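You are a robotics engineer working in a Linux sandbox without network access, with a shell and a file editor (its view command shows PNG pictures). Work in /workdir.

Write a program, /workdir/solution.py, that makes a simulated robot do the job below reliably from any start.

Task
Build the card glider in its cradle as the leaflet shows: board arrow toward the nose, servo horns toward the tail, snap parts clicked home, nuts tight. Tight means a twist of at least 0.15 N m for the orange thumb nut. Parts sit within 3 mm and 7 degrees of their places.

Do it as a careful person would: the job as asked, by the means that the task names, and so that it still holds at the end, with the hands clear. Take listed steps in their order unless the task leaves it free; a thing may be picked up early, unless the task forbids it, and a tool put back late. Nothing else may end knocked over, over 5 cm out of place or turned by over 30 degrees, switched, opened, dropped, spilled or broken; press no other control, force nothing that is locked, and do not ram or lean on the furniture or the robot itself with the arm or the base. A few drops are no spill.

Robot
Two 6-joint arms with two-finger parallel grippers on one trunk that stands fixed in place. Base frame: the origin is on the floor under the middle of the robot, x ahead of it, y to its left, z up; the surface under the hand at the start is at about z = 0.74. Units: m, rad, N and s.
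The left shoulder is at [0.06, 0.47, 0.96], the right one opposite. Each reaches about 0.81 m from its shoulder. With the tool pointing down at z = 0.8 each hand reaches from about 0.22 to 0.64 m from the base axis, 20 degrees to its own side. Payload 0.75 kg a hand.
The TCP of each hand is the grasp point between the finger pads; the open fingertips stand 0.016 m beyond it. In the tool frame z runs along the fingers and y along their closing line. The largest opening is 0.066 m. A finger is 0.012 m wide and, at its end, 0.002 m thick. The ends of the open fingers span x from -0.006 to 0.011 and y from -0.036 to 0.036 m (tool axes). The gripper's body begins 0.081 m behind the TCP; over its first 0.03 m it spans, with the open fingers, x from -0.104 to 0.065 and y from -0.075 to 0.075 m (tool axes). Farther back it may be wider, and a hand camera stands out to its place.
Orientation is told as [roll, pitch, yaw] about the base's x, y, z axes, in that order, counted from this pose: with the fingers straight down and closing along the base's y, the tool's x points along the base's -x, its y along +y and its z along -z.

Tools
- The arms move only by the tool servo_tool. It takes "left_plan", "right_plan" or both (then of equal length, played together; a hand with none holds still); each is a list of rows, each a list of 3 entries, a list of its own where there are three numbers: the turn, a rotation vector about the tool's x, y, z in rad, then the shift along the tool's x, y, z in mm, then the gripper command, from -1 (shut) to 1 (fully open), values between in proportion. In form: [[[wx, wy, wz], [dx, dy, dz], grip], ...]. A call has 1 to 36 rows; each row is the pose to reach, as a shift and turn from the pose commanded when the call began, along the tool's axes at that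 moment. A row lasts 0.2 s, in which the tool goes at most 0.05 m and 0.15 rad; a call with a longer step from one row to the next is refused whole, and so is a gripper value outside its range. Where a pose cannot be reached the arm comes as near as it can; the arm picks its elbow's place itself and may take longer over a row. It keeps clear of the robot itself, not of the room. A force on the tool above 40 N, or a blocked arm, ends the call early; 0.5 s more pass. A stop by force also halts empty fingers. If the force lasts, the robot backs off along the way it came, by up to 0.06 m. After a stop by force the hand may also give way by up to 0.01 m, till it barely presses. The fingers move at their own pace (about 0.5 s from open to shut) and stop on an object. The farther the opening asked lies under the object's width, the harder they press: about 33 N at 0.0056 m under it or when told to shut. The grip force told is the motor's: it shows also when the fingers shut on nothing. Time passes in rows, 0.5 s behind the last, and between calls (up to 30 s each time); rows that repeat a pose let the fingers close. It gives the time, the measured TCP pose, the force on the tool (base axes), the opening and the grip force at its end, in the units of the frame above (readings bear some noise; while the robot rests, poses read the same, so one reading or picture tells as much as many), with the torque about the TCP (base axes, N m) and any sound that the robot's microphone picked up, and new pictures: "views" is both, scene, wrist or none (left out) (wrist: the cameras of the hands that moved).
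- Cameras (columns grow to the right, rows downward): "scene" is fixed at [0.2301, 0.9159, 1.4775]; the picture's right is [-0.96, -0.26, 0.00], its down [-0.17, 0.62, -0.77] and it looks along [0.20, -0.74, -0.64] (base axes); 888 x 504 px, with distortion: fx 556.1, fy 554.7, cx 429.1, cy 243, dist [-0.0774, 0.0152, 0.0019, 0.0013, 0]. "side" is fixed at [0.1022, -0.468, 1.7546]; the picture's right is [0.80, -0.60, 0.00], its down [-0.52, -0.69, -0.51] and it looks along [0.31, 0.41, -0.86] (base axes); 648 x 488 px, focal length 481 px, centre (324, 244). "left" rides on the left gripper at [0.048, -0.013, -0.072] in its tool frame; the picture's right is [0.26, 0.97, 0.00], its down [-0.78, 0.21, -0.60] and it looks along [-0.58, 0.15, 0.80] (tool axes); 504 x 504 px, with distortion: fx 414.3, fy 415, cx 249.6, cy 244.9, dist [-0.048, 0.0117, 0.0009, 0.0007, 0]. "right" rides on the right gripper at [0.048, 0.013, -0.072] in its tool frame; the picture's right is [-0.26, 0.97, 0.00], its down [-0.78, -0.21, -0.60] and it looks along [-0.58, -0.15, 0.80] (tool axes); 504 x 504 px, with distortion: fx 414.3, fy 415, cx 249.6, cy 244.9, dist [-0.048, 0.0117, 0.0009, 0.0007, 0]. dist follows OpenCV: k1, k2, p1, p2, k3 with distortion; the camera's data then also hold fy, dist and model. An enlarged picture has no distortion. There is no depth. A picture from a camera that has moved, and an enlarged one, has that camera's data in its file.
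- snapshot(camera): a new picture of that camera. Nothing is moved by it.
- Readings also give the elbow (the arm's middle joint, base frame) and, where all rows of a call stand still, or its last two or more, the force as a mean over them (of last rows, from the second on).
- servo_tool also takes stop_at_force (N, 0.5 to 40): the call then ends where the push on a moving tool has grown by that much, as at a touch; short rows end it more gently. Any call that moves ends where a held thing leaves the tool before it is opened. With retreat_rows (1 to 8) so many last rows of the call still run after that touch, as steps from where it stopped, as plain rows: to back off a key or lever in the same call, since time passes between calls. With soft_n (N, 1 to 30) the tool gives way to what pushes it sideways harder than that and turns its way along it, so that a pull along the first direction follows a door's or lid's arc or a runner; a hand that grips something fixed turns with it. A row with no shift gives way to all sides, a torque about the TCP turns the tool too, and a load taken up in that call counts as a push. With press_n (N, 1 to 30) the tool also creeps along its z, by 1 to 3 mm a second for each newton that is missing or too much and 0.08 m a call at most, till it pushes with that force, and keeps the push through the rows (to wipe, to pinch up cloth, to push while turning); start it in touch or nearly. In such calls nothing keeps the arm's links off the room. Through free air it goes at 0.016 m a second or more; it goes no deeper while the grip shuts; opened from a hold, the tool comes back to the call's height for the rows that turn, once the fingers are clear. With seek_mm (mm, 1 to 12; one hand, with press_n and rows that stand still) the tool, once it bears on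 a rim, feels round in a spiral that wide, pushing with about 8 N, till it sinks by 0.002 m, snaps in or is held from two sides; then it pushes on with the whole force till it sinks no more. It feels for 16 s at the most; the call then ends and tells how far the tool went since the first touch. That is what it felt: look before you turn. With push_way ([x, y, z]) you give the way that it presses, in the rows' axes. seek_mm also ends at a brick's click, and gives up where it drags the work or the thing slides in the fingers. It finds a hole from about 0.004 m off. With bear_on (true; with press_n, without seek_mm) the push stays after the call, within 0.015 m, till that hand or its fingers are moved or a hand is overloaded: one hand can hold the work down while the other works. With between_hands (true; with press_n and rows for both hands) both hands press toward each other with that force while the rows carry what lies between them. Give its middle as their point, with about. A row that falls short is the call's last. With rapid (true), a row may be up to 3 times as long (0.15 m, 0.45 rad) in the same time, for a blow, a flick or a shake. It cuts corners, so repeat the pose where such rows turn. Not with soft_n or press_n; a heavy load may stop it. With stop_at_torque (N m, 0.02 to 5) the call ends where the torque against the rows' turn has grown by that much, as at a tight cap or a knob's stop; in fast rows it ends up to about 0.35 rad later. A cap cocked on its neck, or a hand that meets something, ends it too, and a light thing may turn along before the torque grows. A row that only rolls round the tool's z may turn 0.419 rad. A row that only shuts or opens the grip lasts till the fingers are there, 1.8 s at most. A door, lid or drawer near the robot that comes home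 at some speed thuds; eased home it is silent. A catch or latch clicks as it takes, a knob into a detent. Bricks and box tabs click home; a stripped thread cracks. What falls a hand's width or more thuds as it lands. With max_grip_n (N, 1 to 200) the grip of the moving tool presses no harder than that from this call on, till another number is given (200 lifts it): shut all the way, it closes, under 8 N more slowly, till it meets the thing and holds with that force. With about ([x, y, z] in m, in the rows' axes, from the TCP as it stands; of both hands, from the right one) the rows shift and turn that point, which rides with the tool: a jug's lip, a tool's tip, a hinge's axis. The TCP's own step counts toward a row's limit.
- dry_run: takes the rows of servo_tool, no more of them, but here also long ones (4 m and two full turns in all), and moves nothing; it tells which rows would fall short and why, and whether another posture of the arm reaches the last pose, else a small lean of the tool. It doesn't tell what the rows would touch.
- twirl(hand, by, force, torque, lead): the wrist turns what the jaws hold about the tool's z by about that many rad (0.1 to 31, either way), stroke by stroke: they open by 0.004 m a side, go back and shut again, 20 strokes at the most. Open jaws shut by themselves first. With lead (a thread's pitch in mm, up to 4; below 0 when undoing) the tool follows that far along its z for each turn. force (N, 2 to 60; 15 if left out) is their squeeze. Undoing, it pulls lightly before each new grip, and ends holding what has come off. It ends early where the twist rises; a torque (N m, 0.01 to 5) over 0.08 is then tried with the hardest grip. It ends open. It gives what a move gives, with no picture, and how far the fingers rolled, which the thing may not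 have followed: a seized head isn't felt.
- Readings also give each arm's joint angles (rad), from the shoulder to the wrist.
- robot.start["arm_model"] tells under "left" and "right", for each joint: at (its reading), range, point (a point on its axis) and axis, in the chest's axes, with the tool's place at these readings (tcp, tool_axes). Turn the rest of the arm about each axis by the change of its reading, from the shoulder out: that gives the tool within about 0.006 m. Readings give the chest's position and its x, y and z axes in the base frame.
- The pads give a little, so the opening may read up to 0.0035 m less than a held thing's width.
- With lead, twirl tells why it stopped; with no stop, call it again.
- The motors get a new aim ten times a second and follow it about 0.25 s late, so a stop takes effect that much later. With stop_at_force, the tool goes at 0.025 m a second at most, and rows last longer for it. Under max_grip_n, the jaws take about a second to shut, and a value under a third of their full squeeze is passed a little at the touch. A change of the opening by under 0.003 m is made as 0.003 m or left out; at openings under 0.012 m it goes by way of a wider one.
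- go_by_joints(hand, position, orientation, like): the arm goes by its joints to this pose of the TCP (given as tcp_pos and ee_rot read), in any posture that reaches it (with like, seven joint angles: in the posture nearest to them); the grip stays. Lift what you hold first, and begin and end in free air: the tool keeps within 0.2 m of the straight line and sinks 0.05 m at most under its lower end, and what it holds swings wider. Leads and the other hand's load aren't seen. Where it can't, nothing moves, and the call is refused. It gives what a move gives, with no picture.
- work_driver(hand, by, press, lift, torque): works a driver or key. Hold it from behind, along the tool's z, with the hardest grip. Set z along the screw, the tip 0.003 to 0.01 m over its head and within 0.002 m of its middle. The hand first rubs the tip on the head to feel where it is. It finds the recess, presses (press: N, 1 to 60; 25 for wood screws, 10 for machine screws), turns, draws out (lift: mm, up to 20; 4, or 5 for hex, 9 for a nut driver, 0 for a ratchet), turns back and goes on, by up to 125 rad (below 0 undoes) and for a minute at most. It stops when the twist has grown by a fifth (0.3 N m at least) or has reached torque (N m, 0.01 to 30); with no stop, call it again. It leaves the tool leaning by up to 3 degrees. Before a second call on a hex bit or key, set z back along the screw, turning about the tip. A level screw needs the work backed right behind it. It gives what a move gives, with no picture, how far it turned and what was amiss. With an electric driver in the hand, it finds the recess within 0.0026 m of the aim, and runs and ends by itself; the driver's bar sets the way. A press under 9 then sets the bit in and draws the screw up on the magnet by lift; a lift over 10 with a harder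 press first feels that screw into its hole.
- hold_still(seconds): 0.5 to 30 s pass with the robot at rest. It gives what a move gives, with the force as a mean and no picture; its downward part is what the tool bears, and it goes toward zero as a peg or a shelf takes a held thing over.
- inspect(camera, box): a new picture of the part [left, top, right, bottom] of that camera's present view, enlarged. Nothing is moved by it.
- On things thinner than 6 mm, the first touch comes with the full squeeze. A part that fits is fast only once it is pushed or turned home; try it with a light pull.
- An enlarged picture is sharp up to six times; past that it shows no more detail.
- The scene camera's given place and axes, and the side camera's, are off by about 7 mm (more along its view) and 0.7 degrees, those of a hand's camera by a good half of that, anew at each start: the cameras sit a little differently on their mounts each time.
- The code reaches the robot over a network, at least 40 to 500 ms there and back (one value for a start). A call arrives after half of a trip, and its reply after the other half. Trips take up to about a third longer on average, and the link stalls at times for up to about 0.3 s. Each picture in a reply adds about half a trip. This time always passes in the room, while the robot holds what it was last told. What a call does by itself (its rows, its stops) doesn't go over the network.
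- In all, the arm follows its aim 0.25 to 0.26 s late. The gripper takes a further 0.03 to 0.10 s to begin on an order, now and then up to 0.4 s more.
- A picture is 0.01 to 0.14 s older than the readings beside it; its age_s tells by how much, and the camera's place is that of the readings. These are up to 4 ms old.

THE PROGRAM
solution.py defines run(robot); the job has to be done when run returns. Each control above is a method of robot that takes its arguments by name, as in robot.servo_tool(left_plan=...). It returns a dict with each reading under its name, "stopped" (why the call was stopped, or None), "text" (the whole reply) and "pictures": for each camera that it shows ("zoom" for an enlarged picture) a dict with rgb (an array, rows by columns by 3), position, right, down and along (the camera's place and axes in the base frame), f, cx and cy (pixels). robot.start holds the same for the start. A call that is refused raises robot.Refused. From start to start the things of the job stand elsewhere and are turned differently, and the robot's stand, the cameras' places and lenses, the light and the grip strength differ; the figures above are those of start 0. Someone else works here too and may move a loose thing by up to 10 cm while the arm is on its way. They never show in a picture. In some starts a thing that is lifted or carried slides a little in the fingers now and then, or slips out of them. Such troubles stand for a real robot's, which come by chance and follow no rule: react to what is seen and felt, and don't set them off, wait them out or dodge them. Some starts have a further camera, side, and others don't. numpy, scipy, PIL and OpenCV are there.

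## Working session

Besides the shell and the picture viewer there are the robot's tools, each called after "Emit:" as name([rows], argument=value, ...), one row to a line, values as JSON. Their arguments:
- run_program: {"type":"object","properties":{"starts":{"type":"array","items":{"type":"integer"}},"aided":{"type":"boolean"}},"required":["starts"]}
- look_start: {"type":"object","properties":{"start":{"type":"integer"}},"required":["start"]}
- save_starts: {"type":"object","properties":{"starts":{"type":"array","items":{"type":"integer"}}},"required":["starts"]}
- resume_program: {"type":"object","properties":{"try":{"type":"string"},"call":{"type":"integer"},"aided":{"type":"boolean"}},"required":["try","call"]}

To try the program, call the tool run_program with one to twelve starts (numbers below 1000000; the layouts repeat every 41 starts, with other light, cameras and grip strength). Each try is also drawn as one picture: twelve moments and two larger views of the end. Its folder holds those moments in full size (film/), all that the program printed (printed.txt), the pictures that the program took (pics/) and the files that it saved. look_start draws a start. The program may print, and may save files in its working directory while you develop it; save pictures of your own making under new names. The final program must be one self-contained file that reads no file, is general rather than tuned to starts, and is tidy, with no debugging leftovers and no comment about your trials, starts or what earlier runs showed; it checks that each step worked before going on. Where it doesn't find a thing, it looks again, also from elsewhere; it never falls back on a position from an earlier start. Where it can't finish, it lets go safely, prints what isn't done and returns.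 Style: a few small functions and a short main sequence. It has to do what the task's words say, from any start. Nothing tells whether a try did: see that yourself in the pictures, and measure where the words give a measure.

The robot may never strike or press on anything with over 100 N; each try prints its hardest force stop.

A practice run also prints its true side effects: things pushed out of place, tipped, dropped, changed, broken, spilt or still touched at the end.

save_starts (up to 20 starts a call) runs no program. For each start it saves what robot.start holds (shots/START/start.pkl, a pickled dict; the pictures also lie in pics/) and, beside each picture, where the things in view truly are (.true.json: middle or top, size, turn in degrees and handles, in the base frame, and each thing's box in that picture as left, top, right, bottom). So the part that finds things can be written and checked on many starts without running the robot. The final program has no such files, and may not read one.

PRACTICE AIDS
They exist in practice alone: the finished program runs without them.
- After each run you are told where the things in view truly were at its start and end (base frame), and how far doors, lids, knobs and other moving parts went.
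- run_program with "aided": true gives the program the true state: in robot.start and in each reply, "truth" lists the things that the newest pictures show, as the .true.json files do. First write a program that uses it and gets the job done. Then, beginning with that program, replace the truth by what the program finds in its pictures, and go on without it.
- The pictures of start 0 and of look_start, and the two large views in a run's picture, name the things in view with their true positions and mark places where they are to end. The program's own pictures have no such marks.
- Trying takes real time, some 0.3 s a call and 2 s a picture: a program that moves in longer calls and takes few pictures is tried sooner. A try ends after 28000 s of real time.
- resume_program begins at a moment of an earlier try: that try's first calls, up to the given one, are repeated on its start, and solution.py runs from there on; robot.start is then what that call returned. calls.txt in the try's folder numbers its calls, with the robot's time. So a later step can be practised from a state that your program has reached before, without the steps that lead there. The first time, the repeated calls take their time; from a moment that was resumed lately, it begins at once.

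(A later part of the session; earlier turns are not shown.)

```bash
cd /workdir; cat src/01_math.py src/02_shape.py src/03_kit.py
```

```text
"""Builds the card glider: finds the kit with the hand cameras, then fits its parts in the leaflet's order."""
import itertools
from functools import cached_property, lru_cache

import cv2
import numpy as np
from numpy.linalg import inv, norm
from scipy.spatial import ConvexHull
from scipy.spatial.transform import Rotation

# ---------------------------------------------------------------- poses (mm, rad)

DEG = np.pi / 180
TABLE_Z = 740.0


class Trouble(Exception):
    """A step did not work out."""


def turn(vector):
    return cv2.Rodrigues(np.array(vector, float))[0]


def pose(place=(0, 0, 0), axes=np.eye(3)):
    matrix = np.eye(4)
    matrix[:3, :3], matrix[:3, 3] = axes, place
    return matrix


def shift(x=0.0, y=0.0, z=0.0):
    return pose((x, y, z))


def spin(x=0.0, y=0.0, z=0.0):
    return pose(axes=turn((x, y, z)))


def nudge(six):
    """The pose for a shift (first three numbers) and a rotation vector (last three)."""
    return pose(six[:3], turn(six[3:]))


def gap(start, end):
    """The six numbers with which start @ nudge(...) gives end."""
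    step = inv(start) @ end
    return np.r_[step[:3, 3], Rotation.from_matrix(step[:3, :3]).as_rotvec()]


def carry(matrix, points):
    return np.asarray(points, float) @ matrix[:3, :3].T + matrix[:3, 3]


def unit(vectors):
    return vectors / np.maximum(norm(vectors, axis=-1, keepdims=True), 1e-9)


def doubt(mm, degrees, frame=np.eye(4)):
    """Covariance of a nudge whose spread is given along and about the axes of `frame`."""
    root = np.kron(np.eye(2), frame[:3, :3])
    root[:3, 3:] = np.cross(frame[:3, 3], frame[:3, :3].T).T
    root = root * np.r_[np.ones(3) * mm, np.ones(3) * np.array(degrees) * DEG]
    return root @ root.T


# ---------------------------------------------------------------- shapes made of coloured convex solids

# Each colour as seen against the table: log brightness, log red/green, log blue/green, then their spreads.
TINTS = {
    'table': (-0.1, 0.0, 0.0, 0.4, 0.05, 0.035),
    'white': (0.45, 0.28, 0.16, 0.35, 0.06, 0.045),
    'paper': (0.4, 0.3, 0.11, 0.45, 0.06, 0.06),
    'wood': (0.2, 0.44, -0.15, 0.35, 0.06, 0.07),
    'card': (0.15, 0.46, -0.09, 0.25, 0.07, 0.05),
    'orange': (-0.05, 0.86, -0.46, 0.4, 0.16, 0.25),
    'red': (-0.3, 1.25, 0.1, 0.55, 0.3, 0.12),
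    'blue': (-0.45, -0.25, 0.7, 0.4, 0.27, 0.17),
    'black': (-1.15, 0.27, 0.1, 0.4, 0.11, 0.11),
    'pcb': (0.15, 0.01, -0.06, 0.25, 0.07, 0.05),
    'grey': (-0.4, 0.16, 0.06, 0.38, 0.06, 0.05),
    'glass': (-0.05, 0.18, 0.13, 0.3, 0.06, 0.04),
    'hole': (-0.5, 0.3, 0.0, 0.7, 0.45, 0.35),
    'silver': (0.0, 0.26, 0.14, 0.6, 0.06, 0.05)}
TINT, TINT_SPREAD = np.hsplit(np.array(list(TINTS.values())), 2)
LOG_RGB = TINT @ np.array([[3, 3, 3], [2, -1, -1], [-1, -1, 2]]) / 3


def box(x, y, z):
    return np.array(list(itertools.product(x, y, z)), float)


def both(half, middle=0.0):
    return middle - half, middle + half


def slab(outline, z):
    return np.array([(x, y, level) for x, y in outline for level in z], float)


def round_solid(x, y, *rings, sides=12):
    """A solid of revolution about an upright axis, from (radius, height) rings."""
    angles = np.arange(sides) * 2 * np.pi / sides
    return np.array([(x + r * np.cos(a), y + r * np.sin(a), z) for r, z in rings for a in angles])


def spot(x, y, radius, z):
    return round_solid(x, y, (radius, z - 0.01), (radius, z + 0.01))


def peg(x, y, radius, foot, top):
    return round_solid(x, y, (radius, foot), (radius, top - radius), (radius / 2, top))


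def bevelled(x, y, z, foot, top):
    """A box with its lower and upper edges cut back."""
    ends = [box((x[0] + cut, x[1] - cut), (y[0] + cut, y[1] - cut), (level,)) for cut, level in zip((foot, top), z)]
    return np.vstack([box(x, y, (z[0] + foot, z[1] - top)), *ends])


def walls(x, y, inner_x, inner_y, z):
    return [box((x[0], inner_x[0]), y, z), box((inner_x[1], x[1]), y, z),
            box(inner_x, (y[0], inner_y[0]), z), box(inner_x, (inner_y[1], y[1]), z)]


def mirrored(*solids):
    return [solid * (1, side, 1) for solid in solids for side in (1, -1)]


class Shape:
    """Coloured convex solids, with the planes that bound them and the edges between these."""

    def __init__(self, **solids_by_colour):
        self.by_colour = solids_by_colour
        self.solids = [solid for group in solids_by_colour.values() for solid in group]
        colours = [list(TINTS).index(name) for name, group in solids_by_colour.items() for _ in group]
        self.corners = np.vstack(self.solids)
        planes, edges, first, offset = [], [], [], 0
        for solid in self.solids:
            hull = ConvexHull(solid)
            face = np.argmax(hull.equations[:, :3] @ hull.equations[:, :3].T > 0.99999, axis=1)
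            kept, face = np.unique(face, return_inverse=True)
            first.append(len(planes))
            for i, j in zip(*np.nonzero(face[hull.neighbors] > face[:, None])):
                ends = np.delete(hull.simplices[i], j) + offset
                edges.append([*ends, face[i] + first[-1], face[hull.neighbors[i, j]] + first[-1]])
            planes += list(hull.equations[kept])
            offset += len(solid)
        self.planes, self.edges = np.array(planes), np.array(edges)
        self.first, self.last = np.array(first), np.array(first[1:] + [len(planes)])
        self.colours = np.repeat(colours, self.last - self.first)
        self.centres = np.array([solid.mean(0) for solid in self.solids])
        self.radii = np.array([norm(solid - solid.mean(0), axis=1).max() for solid in self.solids])
        self.middle = (self.corners.min(0) + self.corners.max(0)) / 2
        self.half = self.corners.max(0) - self.middle
        self.radius = norm(self.corners - self.middle, axis=1).max()

    def hit(self, eye, rays):
        """For unit rays from eye: the distance to the shape (inf for a miss) and the plane met."""
        distance, plane = np.full(len(rays), np.inf), np.zeros(len(rays), int)
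        height, toward = self.planes[:, :3] @ eye + self.planes[:, 3], self.centres - eye
        aimed = (toward @ rays.T) ** 2 > ((toward ** 2).sum(1) - self.radii ** 2)[:, None]
        for solid in np.flatnonzero(aimed.any(1)):
            start, end, near = self.first[solid], self.last[solid], np.flatnonzero(aimed[solid])
            slope = self.planes[start:end, :3] @ rays[near].T + 1e-12
            reach = -height[start:end, None] / slope
            entry = np.where(slope < 0, reach, -np.inf)
            inside, leave = entry.max(0), np.where(slope > 0, reach, np.inf).min(0)
            met = (inside < leave) & (inside > 0) & (inside < distance[near])
            distance[near[met]], plane[near[met]] = inside[met], start + entry[:, met].argmax(0)
        return distance, plane

    def clearance(self, points):
        """About how far each point lies outside the shape."""
        result = (abs(points - self.middle) - self.half).max(1)
        near = np.flatnonzero(result < 40)
        if len(near):
            heights = self.planes[:, :3] @ points[near].T + self.planes[:, 3:]
            nearest = np.min([heights[start:end].max(0) for start, end in zip(self.first, self.last)], axis=0)
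            result[near] = np.maximum(result[near], nearest)
        return result

    def skin(self, spacing):
        """Points about evenly spread over the surfaces of the solids."""
        points = []
        for triangle in np.vstack([solid[ConvexHull(solid).simplices] for solid in self.solids]):
            n = int(np.ptp(triangle, axis=0).max() / spacing) + 1
            points.append(np.array([(i, j, n - i - j) for i in range(n + 1) for j in range(n + 1 - i)]) @ triangle / n)
        points = np.vstack([self.corners, *points])
        return points[np.unique(np.floor(points / spacing), axis=0, return_index=True)[1]]

    @cached_property
    def points(self):
        return np.vstack([self.corners, self.skin(8)])

    def edge_samples(self, eye, spacing):
        """Edge numbers and fractions along them, for the creases and outlines that face the eye."""
        facing = self.planes[:, :3] @ eye + self.planes[:, 3] > 0
        a, b = self.edges[:, 2], self.edges[:, 3]
        sharp = (self.planes[a, :3] * self.planes[b, :3]).sum(1) < 0.75
        length = norm(self.corners[self.edges[:, 0]] - self.corners[self.edges[:, 1]], axis=1)
        shown = (facing[a] != facing[b]) | (sharp & facing[a])
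        counts = np.where(shown & (length > 0.5), np.ceil(length / spacing), 0).astype(int)
        edge = np.repeat(np.arange(len(counts)), counts)
        return edge, (np.arange(len(edge)) - np.repeat(np.cumsum(counts) - counts, counts) + 0.5) / counts[edge]


def trace(things, eye, rays):
    """Distance, colour number and surface normal of what each ray meets among (shape, pose) pairs."""
    distance, colour = np.full(len(rays), 1e5), np.zeros(len(rays), int)
    normal = np.tile((0.0, 0.0, 1.0), (len(rays), 1))
    for shape, where in things:
        reach, plane = shape.hit(carry(inv(where), eye), rays @ where[:3, :3])
        met = reach < distance
        distance[met], colour[met] = reach[met], shape.colours[plane[met]]
        normal[met] = shape.planes[plane[met], :3] @ where[:3, :3].T
    return distance, colour, normal


def clearance(things, points):
    """About how far each point lies from the nearest of these things, up to 100 mm."""
    result, middle, radius = np.full(len(points), 100.0), (points.min(0) + points.max(0)) / 2, norm(np.ptp(points, axis=0))
    for shape, where in things:
        if norm(carry(where, shape.middle) - middle) < shape.radius + radius / 2 + 60:
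            result = np.minimum(result, shape.clearance((points - where[:3, 3]) @ where[:3, :3]))
    return result


# ---------------------------------------------------------------- the kit (x to the nose, z up, origin underneath)


def card_panel(root, tip):
    """A swept card and its black leading edge, from (trailing x, leading x, y) at root and tip."""
    (back_a, front_a, a), (back_b, front_b, b) = root, tip
    border = [(front_a - 9, a), (front_b - 9, b)]
    return slab([(back_a, a), (back_b, b), *border], (0, 3)), slab([(front_a, a), (front_b, b), *border], (0, 3))


def wing(side):
    card, edge = (solid * (1, side, 1) for solid in card_panel((-51, 43, 14), (-41, 1, 124)))
    return Shape(white=[box(both(30), both(14), (0, 10))], hole=[spot(x, 0, 3.7, 10) for x in (15, -18)],
                 card=[card], black=[edge])


def nose_section(x, half, foot, top, cut):
    return np.vstack([box((x,), both(half), (foot + 2, top - cut)), box((x,), both(half - cut), (top,)),
                      box((x,), both(half - 2), (foot,))])


TAIL_CARD, TAIL_EDGE = card_panel((-32, 24, 11), (-32, -6, 75))
SHAPES = {
    'board': Shape(
        pcb=[box(both(20), both(29), (0, 1.6))], hole=[spot(0, y, 3.2, 1.6) for y in (23, -23)],
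        black=[box(x, both(24), (1.6, 10.5)) for x in ((15, 20), (-20, -15))] + [box((-12, -1), (5, 16), (1.6, 3))],
        white=[box((-11, 1), (-8, -2), (1.6, 1.62)), slab([(1, -13), (1, 3), (13, -5)], (1.6, 1.62))]),
    'receiver': Shape(red=[bevelled(both(10), both(17), (0, 20), 1.5, 0.8)]),
    'battery': Shape(blue=[bevelled(both(15), both(30), (0, 22), 1.5, 1.5)]),
    'boom': Shape(white=[
        *[box(x, both(14), (0, 22)) for x in ((-84.5, -24.9), (3.9, 19.1), (47.9, 62.2), (76.8, 84.5))],
        *mirrored(box((-24.9, 47.9), (6.9, 14), (0, 22)), box((62.2, 76.8), (7.3, 14), (0, 22))),
        box((-24.9, 47.9), both(14), (0, 3)), *[peg(x, 0, 3, 22, 44) for x in (-72.5, -46.5)]]),
    'servo': Shape(
        grey=[bevelled(both(14), both(6.5), (0, 27), 1, 0), box(both(19), both(6.5), (19, 21)),
              round_solid(-7.5, 0, (6.2, 27), (6.2, 31))],
        white=[round_solid(-7.5, 0, (3.6, 31), (3.6, 35)), box((-21, -7.5), both(2.5), (33, 34.5))],
        silver=[box(both(10), both(6.51), (5.5, 15.5))]),
    'tailplane': Shape(white=[box(both(22), both(11), (0, 10))], hole=[spot(x, 0, 3.5, 10) for x in (13, -13)],
                       card=mirrored(TAIL_CARD), black=mirrored(TAIL_EDGE)),
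    'fin': Shape(orange=[box(both(22), both(9), (0, 14))], hole=[spot(x, 0, 3.8, 0) for x in (13, -13)],
                 card=[np.vstack([box((-22, 22), both(1.5), (14,)), box((-26, -6), both(1.5), (72,))])]),
    'left wing': wing(1),
    'right wing': wing(-1),
    'nut': Shape(orange=[round_solid(0, 0, (12, 6), (12, 18), sides=20), round_solid(0, 0, (7, 0), (7, 6))],
                 hole=[spot(0, 0, 3.3, 18)]),
    'hatch': Shape(
        glass=[*walls(both(85), both(42), both(81.6), both(38.6), (5, 7)), box(both(78.6), both(35.6), (0, 0.05))],
        grey=[*mirrored(box(both(70), (35.6, 38.6), (0, 5))),
              *[box(both(1.5, x), both(30), (0, 5)) for x in (80.1, -80.1)]],
        black=[bevelled(both(22), both(6), (7, 23), 0, 0.8)]),
    'nose': Shape(orange=[np.vstack([nose_section(-29.5, 28, 0, 24, 4), nose_section(-4.5, 28, 0, 24, 4),
                                     nose_section(15.5, 19, 0.2, 19, 4), nose_section(29.5, 7, 2, 12, 3.5)])])}
CRADLE = Shape(
    white=[*walls(both(85), both(42), both(82), both(39), (22, 53)), box(both(85), both(42), (22, 24.5)),
           *walls(both(18.4, 48), both(33.4), both(15.6, 48), both(30.6), (24.5, 31)),
           *walls(both(13.4, -54), both(20.4), both(10.6, -54), both(17.6), (24.5, 31)),
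           *[box(both(14.5, x), both(14), (22, 29)) for x in (99.5, -99.5)],
           *[box(both(7, x), both(7), (29, 43.3)) for x in (101, -101)],
           *mirrored(box((-20, 12), (19.1, 26.9), (24.5, 33)), peg(-4, 23, 2.35, 33, 40.3),
                     box((-12, 48), (42, 72), (32.6, 43)), peg(0, 58, 3, 43, 57.3),
                     *walls((-64, -26), (42, 68), both(14.35, -45), both(6.85, 57), (29.5, 51.2)),
                     box((-64, -26), (42, 68), (29.5, 32)))],
    silver=mirrored(round_solid(33, 58, (3, 43), (3, 63.8), (2, 65.3))),
    black=[solid * (end, 1, 1) for end in (1, -1)
           for solid in mirrored(box((85.3, 93), (31, 42), (8, 26.5)), box((68, 84), (42, 51), (8, 26.5)))],
    wood=[box((-262, 118), both(54), (0, 8)), box((-5, 35), both(150), (0, 8)), box((-83, 105), both(27), (8, 22)),
          box((-246, -207), both(12), (8, 29)), *mirrored(box((-5, 35), (132.3, 148), (8, 42.8)))])
LEAFLET = Shape(paper=[np.vstack([box((0, 3), both(210), (4,)), box((152, 155), both(210), (268,))]),
                       box((0, 190), both(210), (0, 4))])
PLATFORM = Shape(black=[box((-200, 176), both(590), (780, 838)),
                        *mirrored(round_solid(60, 470, (85, 838), (85, 1000)))])
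HAND_BODY = Shape(black=[box((-25, 32), both(76), (-112, -81)), box((-106, -20), both(32), (-160, -98)),
                         box((38, 68), both(26), (-92, -60)), box(both(45), both(45), (-245, -112))])
FINGER_SECTIONS = [(-1.4, 8.6, 0, 1.8, 16), (-14.7, 16.3, 3.7, 18.4, -22.1), (-22.3, 22.5, 5.8, 24.6, -44),
                   (-25, 27, 6, 24, -52), (-19, 19, 7, 24, -81)]
TIP = shift(3.6, 0, 16)
WIDEST = 66.0


def finger(opening, sections=FINGER_SECTIONS):
    rings = [box((x0, x1), (opening / 2 + inner, opening / 2 + outer), (z,)) for x0, x1, inner, outer, z in sections]
    return list(map(np.vstack, zip(rings, rings[1:])))


@lru_cache(None)
def hand_points(opening):
    """Points on the hand, and the room that each should keep."""
    end, rest = Shape(black=finger(opening)[:1]), Shape(black=finger(opening)[1:])
    points = np.vstack([*mirrored(end.corners, end.skin(3.5), rest.skin(9)), HAND_BODY.corners, HAND_BODY.skin(20)])
    return points, 0.8 + 0.07 * (TIP[2, 3] - points[:, 2])
```

```bash
cd /workdir; cat src/04_see.py src/05_arm.py
```

```text
# ---------------------------------------------------------------- fitting shapes to pictures


def pixel_grid(low, high, step):
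    return np.stack(np.meshgrid(*(np.arange(a, b + 1, step) for a, b in zip(low, high))), -1)


class Picture:
    """A hand camera's picture; `where` is the camera's pose and `hand` are the fingers before it."""

    def __init__(self, data, arm):
        self.smooth = cv2.GaussianBlur(np.asarray(data['rgb'], np.float32), (0, 0), 0.7)
        self.size = np.array(self.smooth.shape[1::-1])
        self.focal = np.array([data['f'], data.get('fy', data['f'])])
        self.centre = np.array([data['cx'], data['cy']])
        self.dist = np.array(data.get('dist', np.zeros(5)), float)
        self.arm, self.joints, self.fingers = arm, arm.joints, Shape(black=mirrored(*finger(arm.opening)))
        self.locate()

    def locate(self):
        self.tool, self.where = self.arm.tool_at(self.joints), self.arm.camera_at(self.joints)
        self.eye, self.hand = self.where[:3, 3], [(self.fingers, self.tool)]

    def bend(self, flat):
        k1, k2, p1, p2, _ = self.dist
        square = np.minimum(flat ** 2 @ (1, 1), 2.5)[..., None]
        return flat * (1 + k1 * square + k2 * square ** 2 + 2 * (flat @ (p2, p1))[..., None]) + square * (p2, p1)

    def pixels(self, points):
        local = carry(inv(self.where), points)
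        return self.bend(local[..., :2] / np.maximum(local[..., 2:], 1)) * self.focal + self.centre

    def rays(self, pixels):
        flat = seen = (np.asarray(pixels, float) - self.centre) / self.focal
        for _ in range(3):
            flat = flat + seen - self.bend(flat)
        return unit(np.insert(flat, 2, 1, axis=-1)) @ self.where[:3, :3].T

    def on_level(self, pixels, z):
        rays = self.rays(pixels)
        return self.eye + rays * (z - self.eye[2]) / np.minimum(rays[..., 2:], -0.01)

    def shows(self, pixels):
        return ((pixels > 3) & (pixels < self.size - 4)).all(-1)

    def enlarged(self, coarse_mask):
        return cv2.resize(coarse_mask.astype(np.uint8), tuple(self.size), interpolation=cv2.INTER_NEAREST) > 0

    def covered(self, things, margin):
        """The pixels that these things take up, and those within `margin` pixels of them."""
        grid = pixel_grid((2, 2), self.size - 1, 4)
        met = trace(things, self.eye, self.rays(grid.reshape(-1, 2)))[1].reshape(grid.shape[:2]) > 0
        return self.enlarged(cv2.dilate(met.astype(np.uint8), np.ones((margin // 2 + 1,) * 2)))

    @cached_property
    def clear(self):
        return np.pad(~self.covered(self.hand, 4)[1:-1, 1:-1], 1)

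    @cached_property
    def likeness(self):
        """For each colour, how surely each pixel has it rather than the table's or a better fitting one."""
        red, green, blue = np.moveaxis(np.log(self.smooth + 6), 2, 0)
        light, warm, cool = (red + green + blue) / 3, red - green, blue - green
        tint = np.dstack([light, warm, cool])
        table = (warm + cool < -0.25) & (warm < -0.08) & (cool < 0.03) & (light > 3.7)
        if table.mean() > 0.2 or self.arm.table_tint is None:
            self.arm.table_tint = np.median(tint[table], axis=0)
        tint -= self.arm.table_tint
        density = np.array([np.exp(-0.5 * (tint - middle) ** 2 @ spread ** -2) / spread.prod()
                            for middle, spread in zip(np.float32(TINT), np.float32(TINT_SPREAD))])
        rival = np.array([density[1:].max(0) / 4] + [density[0] + density.max(0) / 8] * (len(TINT) - 1))
        return density / (density + rival + 0.5)


def match(picture, shape, where, reach, clear):
    """Slides the shape over the `clear` pixels by up to `reach` mm: how well its colours agree at best, and where."""
    middle = carry(where, shape.middle)
    scale = picture.focal[0] / norm(middle - picture.eye)
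    step = max(1, int(scale * shape.radius / 18))
    most = min(int(reach * scale / step), 20) * step
    outline = np.clip(picture.pixels(carry(where, shape.corners)), -150, picture.size + 150).astype(int)
    low, high = outline.min(0) - 3 * step, outline.max(0) + 3 * step
    grid, field = pixel_grid(low, high, step), pixel_grid(low - most, high + most, step).astype(np.float32)
    colour = trace([(shape, where)], picture.eye, picture.rays(grid.reshape(-1, 2)))[1].reshape(grid.shape[:2])
    near = (cv2.dilate((colour > 0).astype(np.uint8), np.ones((5, 5))) > 0) & (colour != list(TINTS).index('hole'))
    if not near.any():
        return 0.0, where
    seen = cv2.remap(clear.view(np.uint8), field, None, cv2.INTER_NEAREST).astype(np.float32)
    agreement, weights, shown = 0, 0, 0
    for tint in np.unique(colour[near]):
        members = (near & (colour == tint)).astype(np.float32)
        agreed = cv2.remap(picture.likeness[tint], field, None, cv2.INTER_NEAREST) * seen
        agreed, counted = (cv2.matchTemplate(values, members, cv2.TM_CCORR) for values in (agreed, seen))
        weight = np.sqrt(members.sum())
        agreement, weights, shown = agreement + weight * np.log((agreed + 0.3) / (counted + 1)), weights + weight, shown + counted
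    score = np.exp(agreement / weights) * np.minimum(shown / near.sum() / 0.6, 1)
    lag = np.array(np.unravel_index(score.argmax(), score.shape))[::-1] * step - most
    return float(score.max()), pose(picture.on_level(picture.pixels(middle) + lag, middle[2]) - middle) @ where


class Edges:
    """The visible edge points of a shape in a picture, and the edges that the picture has across each of them."""

    def __init__(self, picture, shape, where, others, span):
        self.picture, self.span, eye = picture, span, picture.eye
        scale = norm(carry(where, shape.middle) - eye) / picture.focal[0]
        edge, fraction = shape.edge_samples(carry(inv(where), eye), min(5 * scale, shape.radius / 12))
        start, end = shape.corners[shape.edges[edge, 0]], shape.corners[shape.edges[edge, 1]]
        local = start + fraction[:, None] * (end - start)
        inside = picture.shows(picture.pixels(carry(where, local)))
        local, along = local[inside], (end - start)[inside] @ where[:3, :3].T
        points = carry(where, local)
        across = unit(np.cross(points - eye, along))
        (far_a, colour_a, normal_a), (far_b, colour_b, normal_b) = (
            trace([(shape, where), *others], eye, unit(points + side * across - eye)) for side in (0.04, -0.04))
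        differ = (colour_a != colour_b) | (abs(far_a - far_b) > 2) | ((normal_a * normal_b).sum(1) < 0.9)
        keep = differ & (np.minimum(far_a, far_b) > norm(points - eye, axis=1) - 0.6)
        self.local, self.at = local[keep], picture.pixels(points[keep])
        self.across = unit(picture.pixels(points[keep] + 0.1 * across[keep]) - self.at)
        self.contrast = LOG_RGB[colour_a[keep]] - LOG_RGB[colour_b[keep]]
        self.slopes = np.stack([self.offsets(where @ nudge(step)) for step in np.eye(6) * 1e-4], 1) * 1e4

    def offsets(self, where):
        return ((self.picture.pixels(carry(where, self.local)) - self.at) * self.across).sum(1)

    def response(self):
        line = self.at[:, None] + np.arange(-self.span - 1, self.span + 2)[None, :, None] * self.across[:, None]
        along = self.across[:, None, ::-1] * (1, -1)
        profile = sum(cv2.remap(self.picture.smooth, (line + side * along).astype(np.float32), None,
                                cv2.INTER_LINEAR, borderMode=cv2.BORDER_REPLICATE) for side in (-1.5, 0, 1.5)) / 3
        change = profile[:, 2:] - profile[:, :-2]
        level = np.sqrt(profile[:, self.span + 1].mean(-1, keepdims=True) + 30)
        expected = (change * unit(self.contrast)[:, None]).sum(-1)
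        distinct = norm(self.contrast, axis=1, keepdims=True) > 1.0
        return np.where(distinct, np.maximum(expected, 0), norm(change, axis=-1)) / level

    def peaks(self):
        """Offsets and weights (0 to 1) of the strongest edges across each point."""
        response = self.response()
        left, middle, right = response[:, :-2], response[:, 1:-1], response[:, 2:]
        weight = np.where((middle > left) & (middle >= right), middle ** 2 / (middle ** 2 + 1.0), 0)
        fine = 0.5 * (left - right) / np.minimum(left - 2 * middle + right, -1e-6)
        offset = np.arange(1 - self.span, self.span, dtype=np.float32) + np.clip(fine, -0.5, 0.5)
        best = np.argsort(-weight, axis=1)[:, :6]
        return (np.take_along_axis(np.float32(values), best, 1) for values in (offset, weight))


def best_nudge(edges, middle, spread):
    """The nudge that lays most edge points on found edges, with its score and information matrix."""
    (offset, weight), slopes, span, stiffness = edges.peaks(), edges.slopes, edges.span, inv(spread)
    guesses = np.zeros((1, 6))
    if span > 6:
        drawn = np.random.default_rng(0).normal(size=(1500, 6)) @ np.linalg.cholesky(spread).T + middle
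        lags = np.arange(-span, span + 1)
        table = (weight[..., None] * np.exp(-0.5 * ((offset[..., None] - lags) / (span / 7)) ** 2)).max(1)
        index = np.clip(np.rint(drawn @ slopes.T).astype(int) + span, 0, 2 * span)
        guesses = np.vstack([guesses, drawn[np.argsort(-table[np.arange(len(table)), index].sum(1))[:24]]])
    for width in np.geomspace(max(span / 6, 1.0), 0.7, 7):
        pull = weight * np.exp(np.float32(-0.5 / width ** 2) * (offset - np.float32(guesses @ slopes.T)[..., None]) ** 2)
        aim, pull = offset[np.arange(len(offset)), pull.argmax(2)], pull.max(2)
        weighted = slopes.T * pull[:, None] / (1.5 * width) ** 2
        information = weighted @ slopes
        guesses = np.linalg.solve(information + stiffness,
                                  weighted @ aim[..., None] + (stiffness @ middle)[:, None])[..., 0]
    away = guesses - middle
    best = np.argmax(pull.sum(1) - ((away @ stiffness) * away).sum(1))
    return guesses[best], pull[best].mean(), information[best]


class Fit:
    """The pose of a shape, near a guess, that agrees best with the edges in a picture."""

    def __init__(self, picture, shape, guess, spread, others, spans=(14, 7, 4)):
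        self.where = guess
        for span in spans:
            edges = Edges(picture, shape, self.where, others, span)
            self.count = len(edges.at)
            if self.count < 15:
                self.score = 0.0
                return
            step, self.score, information = best_nudge(edges, gap(self.where, guess), spread)
            self.where = self.where @ nudge(step)
        self.spread = inv(information + inv(doubt(50, 30)))


def best_fit(fits):
    return max(fits, key=lambda fit: fit.score)


# ---------------------------------------------------------------- the arms

UPPER_ARM, FOREARM, HAND, ELBOW_OFFSET = 305.9, 300.0, 199.7, 0.1974
DOWN = spin(y=np.pi)
JOINT_LOW = np.array([-2.6, -1.6, 0.65, -1.7, 0.35, -2.95])
JOINT_HIGH = np.array([2.6, 1.15, 2.85, 1.7, 2.1, 2.95])
# How far (rad) each joint stays off its aim after falling and after rising: sag and friction.
USUAL_LAG = np.array([[4, 22, 7, 4, 7, 4], [-4, -6, -11, -4, -3, -4]]) / 1000
# Spread of an arm's errors: joint offsets, sag under gravity, and the seat of its camera.
ARM_ERRORS = np.r_[np.array([1.5, 1, 1, 3.5, 1.5, 3.5, 0.4, 0.4, 0.5, 0.5]) * DEG, 2.5, 2.5, 5, np.full(3, 0.4 * DEG)]


def forward(shoulder, joints):
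    heading, lift, elbow, twist, pitch, roll = joints
    return (pose(shoulder) @ spin(z=heading) @ spin(y=lift + ELBOW_OFFSET) @ shift(z=UPPER_ARM)
            @ spin(y=elbow - ELBOW_OFFSET) @ spin(z=twist) @ shift(z=FOREARM) @ spin(y=pitch)
            @ spin(z=roll) @ shift(z=HAND))


def inverse(shoulder, tool):
    """Joint angles (elbow up, wrist bent down) that give a tool pose; a far pose leaves the elbow straight."""
    x, y, z = tool[:3, 3] - HAND * tool[:3, 2] - shoulder
    heading = np.arctan2(y, x)
    bend = np.arccos(min((x * x + y * y + z * z - UPPER_ARM ** 2 - FOREARM ** 2) / (2 * UPPER_ARM * FOREARM), 1))
    lean = np.arctan2(np.hypot(x, y), z) - np.arctan2(FOREARM * np.sin(bend), UPPER_ARM + FOREARM * np.cos(bend))
    rest = turn((0, -lean - bend, 0)) @ turn((0, 0, -heading)) @ tool[:3, :3]
    return np.array([heading, lean - ELBOW_OFFSET, bend + ELBOW_OFFSET, np.arctan2(rest[1, 2], rest[0, 2]),
                     np.arctan2(np.hypot(rest[0, 2], rest[1, 2]), rest[2, 2]), np.arctan2(rest[2, 1], -rest[2, 0])])


class Calibration:
    """A Kalman filter over the cradle's place (x, y, heading) and the errors of both arms."""

    def __init__(self):
        self.state = np.r_[450.0, 0.0, -np.pi / 2, np.zeros(2 * len(ARM_ERRORS))]
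        self.spread = np.diag(np.r_[80, 80, 5 * DEG, ARM_ERRORS, ARM_ERRORS] ** 2)

    def cradle(self):
        return shift(*self.state[:2], TABLE_Z) @ spin(z=self.state[2])

    def slopes(self, predict):
        """How the pose that predict() gives moves with each number of the state."""
        state, here, columns = self.state, predict(), []
        for self.state in state + np.eye(len(state)) * 1e-4:
            columns.append(gap(here, predict()) * 1e4)
        self.state = state
        return np.array(columns).T

    def doubt(self, predict):
        slopes = self.slopes(predict)
        return slopes @ self.spread @ slopes.T

    def learn(self, predict, measured, spread):
        """Takes in a measurement of the pose that predict() gives, unless it is far from believable."""
        before = self.state
        for _ in range(3):
            slopes = self.slopes(predict)
            surprise = gap(predict(), measured) + slopes @ (self.state - before)
            weight = inv(slopes @ self.spread @ slopes.T + spread)
            gain = self.spread @ slopes.T @ weight
            self.state = before + gain @ surprise
        if surprise @ weight @ surprise > 60:
            self.state = before
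            return False
        self.spread = self.spread - gain @ slopes @ self.spread
        self.spread = (self.spread + self.spread.T) / 2
        return True


class Arm:
    """One arm. `joints` are as read, `aim` as commanded; poses of the tool are true ones."""

    def __init__(self, robot, side, calibration):
        self.robot, self.side, self.calibration = robot, side, calibration
        self.sign = 1 if side == 'left' else -1
        self.shoulder = np.array([60.0, 470.0 * self.sign, 960.0])
        self.errors = np.arange(len(ARM_ERRORS)) + 3 + len(ARM_ERRORS) * (side == 'right')
        self.read(robot.start)
        self.aim, self.lag, self.grip = self.joints, USUAL_LAG.copy(), WIDEST
        camera = robot.start['pictures'][side]
        axes = Rotation.from_matrix(np.array([camera['right'], camera['down'], camera['along']]).T).as_matrix()
        self.seat = inv(forward(self.shoulder, self.joints)) @ pose(1000 * np.array(camera['position']), axes)
        self.table_tint, self.held, self.in_hand, self.parked = None, None, None, False

    def read(self, reply):
        axes = Rotation.from_euler('xyz', reply[self.side + '_ee_rot']).as_matrix()
        self.joints = inverse(self.shoulder, pose(1000 * np.array(reply[self.side + '_tcp_pos']), axes) @ DOWN)
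        self.opening = 1000 * reply[self.side + '_gripper_width']
        return reply

    def offsets(self, joints):
        errors = self.calibration.state[self.errors]
        upper, fore, hand = np.sin([joints[1] + ELBOW_OFFSET, joints[1] + joints[2], joints[[1, 2, 4]].sum()])
        return errors[:6] + (0, errors[6] * upper + errors[7] * fore, errors[8] * fore, 0, errors[9] * hand, 0)

    def tool_at(self, joints):
        return forward(self.shoulder, joints + self.offsets(joints))

    def mount(self):
        return self.seat @ nudge(self.calibration.state[self.errors][10:])

    def camera_at(self, joints):
        return self.tool_at(joints) @ self.mount()

    @property
    def tool(self):
        return self.tool_at(self.joints)

    def joints_for(self, tool):
        joints = inverse(self.shoulder, tool)
        return joints - self.offsets(joints - self.offsets(joints))

    def strain(self, tool):
        """How awkward a pose is for the arm: 0 if easy, infinite if out of its range."""
        joints = self.joints_for(tool)
        slack = np.minimum(joints - JOINT_LOW, JOINT_HIGH - joints)
        return np.inf if slack.min() < 0 else (np.maximum(1 - slack / (0.3, 0.2, 0.45, 0.6, 0.3, 0.3), 0) ** 2).sum() * 3

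    def play(self, aims, views='none', **options):
        """One call of the servo through these joint aims."""
        start = forward(self.shoulder, self.aim)
        steps = [gap(start, forward(self.shoulder, aim)) for aim in aims]
        rows = [[step[3:].tolist(), step[:3].tolist(), float(2 * self.grip / WIDEST - 1)] for step in steps]
        reply = self.read(self.robot.servo_tool(**{self.side + '_plan': rows}, views=views, **options))
        self.aim = self.joints if 'now the measured one' in reply['text'] else aims[-1]
        return reply

    def follow(self, path, pace=1.0):
        """Goes through the joint angles of `path`, aiming ahead of each joint by its lag."""
        aims, last = [self.aim], self.joints
        for joints in path:
            moving, rising = abs(joints - last) > 0.0005, (joints > last).astype(int)
            start = np.where(moving, last - self.lag[rising, range(6)], aims[-1])
            if norm(joints - last) < 0.15 and norm(start - aims[-1]) > 0.002:
                aims += self.between(aims[-1], start, 1.0)
            aims += self.between(aims[-1], np.where(moving, joints - self.lag[rising, range(6)], start), pace)
            last = joints
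        aims.append(aims[-1])
        for first in range(1, len(aims), 18):
            reply = self.play(aims[first:first + 18])
            if reply['stopped'] or 'as far as the arm can' in reply['text']:
                self.resync()
                raise Trouble(f'the {self.side} arm was stopped on its way')
        return moving, rising

    def between(self, start, end, pace):
        """Joint aims from start to end in steps that one row may take."""
        count = 1
        while True:
            aims = np.linspace(start, end, count + 1)
            poses = [forward(self.shoulder, aim) for aim in aims]
            worst = max(max(norm(step[:3]) / 46, norm(step[3:]) / 0.14) for step in map(gap, poses, poses[1:])) / pace
            if worst <= 1:
                return list(aims[1:])
            count = max(count + 1, int(count * worst))

    def line(self, goal):
        """Joint angles along the straight way to a tool pose."""
        start = self.tool
        step = gap(start, goal)
        count = int(max(norm(step[:3]) / 25, norm(step[3:]) / 0.1)) + 1
        return [self.joints_for(start @ nudge(step * (i + 1) / count)) for i in range(count)]

    def miss(self, goal):
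        """How far (mm) the fingertips and their surroundings are from where they would be at `goal`."""
        step = gap(goal @ TIP, self.tool @ TIP)
        return np.hypot(norm(step[:3]), 40 * norm(step[3:]))

    def settle(self, goal, within=0.6, tries=7, pace=0.25):
        """Moves straight to a tool pose and corrects until it is there, learning the joints' lag on the way."""
        for _ in range(tries):
            if self.miss(goal) < within:
                return True
            before = self.joints
            moving, rising = self.follow(self.line(goal), pace)
            stuck = abs(self.joints - before) < 0.0004
            lag = self.joints - self.aim + stuck * (1 - 2 * rising) * 0.0012
            self.lag[rising[moving], np.flatnonzero(moving)] = lag[moving]
            self.lag = np.clip(self.lag, USUAL_LAG - 0.02, USUAL_LAG + 0.02)
        return self.miss(goal) < within

    def resync(self):
        """Makes the commanded pose the one that is read."""
        reading = forward(self.shoulder, self.joints) @ inv(DOWN)
        self.aim = self.joints
        self.read(self.robot.go_by_joints(hand=self.side, position=(reading[:3, 3] / 1000).tolist(),
                                          orientation=Rotation.from_matrix(reading[:3, :3]).as_euler('xyz').tolist()))

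    def set_grip(self, opening, **options):
        self.grip = min(opening, WIDEST)
        return self.play([self.aim] * 2, **options)

    def look(self):
        return Picture(self.play([self.aim], views='wrist')['pictures'][self.side], self)
```

```bash
cd /workdir; cat src/06_bench.py src/07_move.py
```

```text
# ---------------------------------------------------------------- what lies on the bench

# For each kind: how many there are, the colour that gives it away, and the rolls at which it usually lies.
KINDS = {
    'receiver': (1, 'red', (0,)), 'battery': (1, 'blue', (0,)), 'nose': (1, 'orange', (0,)),
    'fin': (1, 'orange', (97.4, -97.4, 0)), 'nut': (2, 'orange', (0,)), 'boom': (1, 'white', (0, 90, -90)),
    'left wing': (1, 'white', (0,)), 'right wing': (1, 'white', (0,)), 'tailplane': (1, 'white', (0,)),
    'board': (1, 'white', (0,)), 'servo': (4, 'white', (0,)), 'hatch': (1, 'black', (0,))}
SYMMETRY = {'receiver': 2, 'battery': 2, 'hatch': 2, 'nut': 18}
TABLE_AREA = np.array([(190, -580), (850, 700)])


def lying(shape, place, yaw, rest=np.eye(4)):
    """The pose of a shape on the table, with its middle over `place`."""
    where = spin(z=yaw) @ rest @ shift(*-shape.middle)
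    return shift(*place[:2], TABLE_Z - carry(where, shape.corners)[:, 2].min()) @ where


def level_doubt(shape, where, mm, degrees):
    """A spread along and about the room's axes, through the shape's middle."""
    return doubt(mm, degrees, pose(shape.middle, where[:3, :3].T))


class Part:
    def __init__(self, kind, where, score=1.0):
        self.kind, self.shape, self.where, self.score = kind, SHAPES[kind], where, score

    @property
    def middle(self):
        return carry(self.where, self.shape.middle)


class Bench:
    """The arms and all that is known to be on the table; fitted parts are kept in the cradle's frame."""

    def __init__(self, robot):
        self.robot, self.calibration = robot, Calibration()
        self.arms = [Arm(robot, side, self.calibration) for side in ('left', 'right')]
        self.loose, self.fitted, self.leaflet, self.cradle_found = [], [], None, False

    @property
    def cradle(self):
        return self.calibration.cradle()

    def fixtures(self):
        return ([(PLATFORM, np.eye(4))] + [(CRADLE, self.cradle)] * self.cradle_found
                + [(LEAFLET, self.leaflet)] * (self.leaflet is not None))

    def things(self, but=None):
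        return (self.fixtures() + [(part.shape, self.cradle @ part.where) for part in self.fitted if part is not but]
                + [(part.shape, part.where) for part in self.loose if part is not but])

    def around(self, picture, shape=None, but=None):
        """All that may hide a shape in this picture."""
        arm = picture.arm
        held = [(arm.held.shape, picture.tool @ arm.in_hand)] if arm.held and arm.held is not but else []
        return picture.hand + held + [thing for thing in self.things(but) if thing[0] is not shape]


def sight_fingers(picture):
    """Learns from the open fingers how the camera sits on the hand."""
    arm = picture.arm
    spread = arm.calibration.doubt(lambda: inv(arm.mount()))
    fit = Fit(picture, picture.fingers, picture.tool, spread, [], (50, 16, 6))
    log('fingers', arm.side, fit.score, fit.count, gap(picture.tool, fit.where))  #D
    seen = inv(picture.where) @ fit.where
    return fit.score > 0.45 and arm.calibration.learn(lambda: inv(arm.mount()), seen, fit.spread + doubt(0.25, 0.2))


def sight_cradle(bench, picture):
    """Finds the cradle in a picture and learns from it; gives its pose as this picture has it, or None."""
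    def predict():
        return inv(picture.arm.camera_at(picture.joints)) @ bench.cradle

    spread, others = bench.calibration.doubt(predict) + doubt(1.0, 0.3), bench.around(picture, CRADLE)
    if np.trace(spread[:3, :3]) < 6 ** 2:
        fit = Fit(picture, CRADLE, bench.cradle, spread, others, (20, 8, 4))
    else:
        guesses = [match(picture, CRADLE, bench.cradle @ spin(z=yaw * DEG), 200, picture.clear) for yaw in range(-12, 13, 4)]
        guesses = [where for _, where in sorted(guesses, key=lambda guess: -guess[0])[:4]]
        fit = best_fit(Fit(picture, CRADLE, where, doubt((6, 6, 12), 2.5), others, (30, 12, 6, 4)) for where in guesses)
    seen = inv(picture.where) @ fit.where
    log('cradle', picture.arm.side, fit.score, fit.count, gap(bench.cradle, fit.where), 'prior', np.sqrt(np.trace(spread[:3, :3])))  #D
    show(picture, [(CRADLE, fit.where)], others, 'cradle')  #D
    if fit.score < 0.48 or fit.count < 60:
        log('  cradle not taken')  #D
        return None
    bench.cradle_found |= bench.calibration.learn(predict, seen, fit.spread + doubt(0.6, 0.15))
    picture.locate()
    return picture.where @ seen


def sight_leaflet(bench, picture):
    others = bench.around(picture, LEAFLET)
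    guesses = [match(picture, LEAFLET, shift(640, 60, TABLE_Z) @ spin(z=yaw * DEG), 200, picture.clear)
               for yaw in range(-15, 16, 5)]
    guesses = [where for _, where in sorted(guesses, key=lambda guess: -guess[0])[:3]]
    fit = best_fit(Fit(picture, LEAFLET, where, doubt((12, 12, 1), (0.3, 0.3, 3)), others, (30, 12, 5)) for where in guesses)
    log('leaflet', fit.score, fit.count, gap(np.eye(4), fit.where))  #D
    show(picture, [(LEAFLET, fit.where)], others, 'leaflet')  #D
    if fit.score > 0.6:
        bench.leaflet = fit.where


@lru_cache(None)
def key_patch(kind):
    """The middle of what has the kind's telling colour, and about the area that it shows."""
    corners = np.vstack(SHAPES[kind].by_colour[KINDS[kind][1]])
    return (corners.min(0) + corners.max(0)) / 2, ConvexHull(corners).area / 4


def blobs(picture, colour, clear):
    """The patches of a colour on the table: their middles in the picture and their areas in square mm."""
    mask = (picture.likeness[list(TINTS).index(colour)] > 0.5) & clear
    _, _, stats, middles = cv2.connectedComponentsWithStats(mask.astype(np.uint8))
    for middle, pixels in zip(middles[1:], stats[1:, cv2.CC_STAT_AREA]):
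        place = picture.on_level(middle, TABLE_Z + 10)
        if pixels > 15 and (TABLE_AREA[0] < place[:2]).all() and (place[:2] < TABLE_AREA[1]).all():
            yield middle, pixels * (norm(place - picture.eye) / picture.focal[0]) ** 2


def best_part(picture, kind, guesses, others, clear, reach=8):
    """The part that the most promising of these guessed poses turn out to show."""
    shape, parts = SHAPES[kind], []
    guesses = sorted((match(picture, shape, where, reach, clear) for where in guesses), key=lambda guess: -guess[0])
    for score, where in guesses[:3]:
        if score > max(0.3, 0.8 * guesses[0][0]):
            fit = Fit(picture, shape, where, level_doubt(shape, where, (3, 3, 2), (1, 1, 7)), others)
            parts.append(Part(kind, fit.where, np.sqrt(fit.score * match(picture, shape, fit.where, 0, clear)[0])))
    return max(parts, key=lambda part: part.score, default=Part(kind, np.eye(4), 0.0))


def poses_at(picture, kind, pixel):
    """The ways in which a part may lie with its telling colour at this pixel."""
    for roll in KINDS[kind][2]:
        for yaw in range(0, 360 // SYMMETRY.get(kind, 1), 20):
            where = lying(SHAPES[kind], (0, 0), yaw * DEG, spin(x=roll * DEG))
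            key = carry(where, key_patch(kind)[0])
            yield pose(picture.on_level(pixel, key[2]) - key) @ where


def sight_parts(bench, picture):
    """Adds the loose parts that a picture shows."""
    for colour in ('red', 'blue', 'orange', 'white', 'black'):
        sure = [part for part in bench.loose if part.score > 0.65]
        others = [thing for thing in bench.around(picture) if not any(thing[1] is part.where for part in bench.loose if part not in sure)]
        clear = picture.clear & ~picture.covered(others[1:], 4)
        for pixel, area in blobs(picture, colour, clear):
            kinds = [kind for kind in KINDS if KINDS[kind][1] == colour and 0.25 < area / key_patch(kind)[1] < 2.5
                     and sum(part.kind == kind for part in sure + bench.fitted) < KINDS[kind][0]]
            parts = [best_part(picture, kind, poses_at(picture, kind, pixel), others, clear) for kind in kinds]
            log('  blob', colour, pixel, area, [(part.kind, round(part.score, 2)) for part in parts]) if parts else None  #D
            if parts:
                take_in(bench, max(parts, key=lambda part: part.score))
    show(picture, [(part.shape, part.where) for part in bench.loose], picture.hand + bench.fixtures(), 'parts')  #D


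def take_in(bench, new):
    """Keeps a sighted part, unless a surer one lies in its place."""
    rivals = [part for part in bench.loose if clearance([(part.shape, part.where)], carry(new.where, new.shape.points)).min() < -2
              or norm(part.middle - new.middle) < 12]
    if new.score > max([0.5] + [part.score for part in rivals]):
        bench.loose = [part for part in bench.loose if part not in rivals] + [new]
        kin = sorted((part for part in bench.loose if part.kind == new.kind), key=lambda part: -part.score)
        spare = kin[KINDS[new.kind][0] - sum(part.kind == new.kind for part in bench.fitted):]
        bench.loose = [part for part in bench.loose if part not in spare]


# ---------------------------------------------------------------- getting about


def hand_room(things, tool, opening):
    """By how much (mm) the hand stays clear of the things and the table, beyond the room that it should keep."""
    points, margins = hand_points(round(opening))
    points = carry(tool, points)
    return (np.minimum(clearance(things, points), points[:, 2] - TABLE_Z) - margins).min()


def arm_room(things, arm, joints):
    """The same for the hand, the forearm and what is held."""
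    tool = arm.tool_at(joints)
    elbow = (pose(arm.shoulder) @ spin(z=joints[0]) @ spin(y=joints[1] + ELBOW_OFFSET) @ shift(z=UPPER_ARM))[:3, 3]
    forearm = np.linspace(elbow, carry(tool, (0, 0, -HAND)), 10)
    rooms = [hand_room(things, tool, arm.opening), clearance(things[1:] or things, forearm).min() - 50]
    if arm.held:
        points = carry(tool @ arm.in_hand, arm.held.shape.points)
        rooms.append(min(clearance(things, points).min(), points[:, 2].min() - TABLE_Z))
    return min(rooms)


def raised(arm, joints, rise):
    wrist = carry(forward(arm.shoulder, joints), (0, 0, -HAND)) - arm.shoulder
    angle = min(rise / norm(wrist[:2]), joints[1] - JOINT_LOW[1])
    return np.clip(joints + (0, -angle, 0, 0, angle, 0), np.minimum(joints, JOINT_LOW), np.maximum(joints, JOINT_HIGH))


def travel(bench, arm, goal):
    """Lifts the hand as far as needed, swings it over, and lowers it to the goal."""
    for other in bench.arms:
        if other is not arm and not other.parked:
            park(bench, other)
    arm.parked = False
    swing(bench, arm, arm.joints_for(goal))


def swing(bench, arm, end):
    start, things = arm.joints, bench.things()
    hub = arm.joints_for(shift(330, 330 * arm.sign, 1000) @ DOWN)
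    hub[5] = (start[5] + end[5]) / 2
    least = min(arm_room(things, arm, start), arm_room(things, arm, end))
    for by_hub, rise in [(False, 0), (False, 35), (False, 70), (False, 120), (True, 40), (True, 120), (False, 220), (True, 220)]:
        path = [start, raised(arm, start, rise), *[hub] * by_hub, raised(arm, end, rise), end]
        wanted = [min(least - 2, 5), *[min(20, least + rise / 2 + 10 * (norm(end - start) > 0.3) - 2)] * (1 + by_hub), min(least - 2, 5)]
        if all(arm_room(things, arm, joints) > room for a, b, room in zip(path, path[1:], wanted)
               for joints in np.linspace(a, b, int(abs((b - a) * (20, 20, 20, 8, 8, 5)).max()) + 2)):
            log('swing', arm.side, by_hub, rise, least)  #D
            arm.follow([b for a, b in zip(path, path[1:]) if norm(b - a) > 0.001] or [end])
            return
    raise Trouble(f'no clear way for the {arm.side} arm')


def park(bench, arm):
    swing(bench, arm, arm.joints_for(shift(300, 520 * arm.sign, 1000) @ DOWN))
    arm.parked = True


def view(bench, arm, target, distance, side=0.0, roll=0.0):
    """Takes a picture of a point from about this far, and from this many degrees off the arm's own direction."""
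    poses, things = [], bench.things()
    heading = np.arctan2(*(np.array(target) - arm.shoulder)[1::-1])
    for aside, slant, scale in itertools.product((0, 20, -20, 45, -45), (10, 20, 30, 40, 50), (1, 1.25)):
        aimed = pose(target) @ spin(z=heading + (side + aside) * DEG) @ spin(y=-slant * DEG) @ DOWN @ spin(z=(90 + roll) * DEG)
        tool = aimed @ shift(z=-distance * scale) @ inv(arm.mount())
        poses.append((arm.strain(tool) + abs(aside) / 40 + slant / 20 + 6 * (scale - 1), tool))
    for cost, tool in sorted(poses, key=lambda entry: entry[0]):
        if cost < np.inf and arm_room(things, arm, arm.joints_for(tool)) > 30:
            travel(bench, arm, tool)
            return arm.look()
    raise Trouble(f'no view for the {arm.side} arm')


def calibrate(bench, arm):
    """Looks at the cradle from several sides, which tells where it stands and where the arm truly is."""
    seen, knows_camera = 0, False
    for distance, side, roll in [(380, 0, 0), (300, 30, 50), (260, -20, -70), (330, 0, 130), (340, -30, 20), (280, 20, -30)]:
        picture = view(bench, arm, carry(bench.cradle, (-20, 0, 30)), distance, side * arm.sign, roll * arm.sign)
        knows_camera = knows_camera or sight_fingers(picture)
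        picture.locate()
        seen += sight_cradle(bench, picture) is not None
        if seen and bench.leaflet is None:
            sight_leaflet(bench, view(bench, arm, (660, 60, 800), 480, 35 * arm.sign))
        if seen == 4 and knows_camera:
            return
    raise Trouble(f'the {arm.side} hand camera does not make out the cradle')


def survey(bench, arm, side=0.0):
    """Looks over the arm's half of the table for loose parts."""
    for x, y in [(310, 70), (560, 100), (620, 310), (620, 530), (340, 530), (340, 300)]:
        sight_parts(bench, view(bench, arm, (x, (y if arm.sign > 0 else 20 - 0.88 * y), TABLE_Z), 400, side))
```

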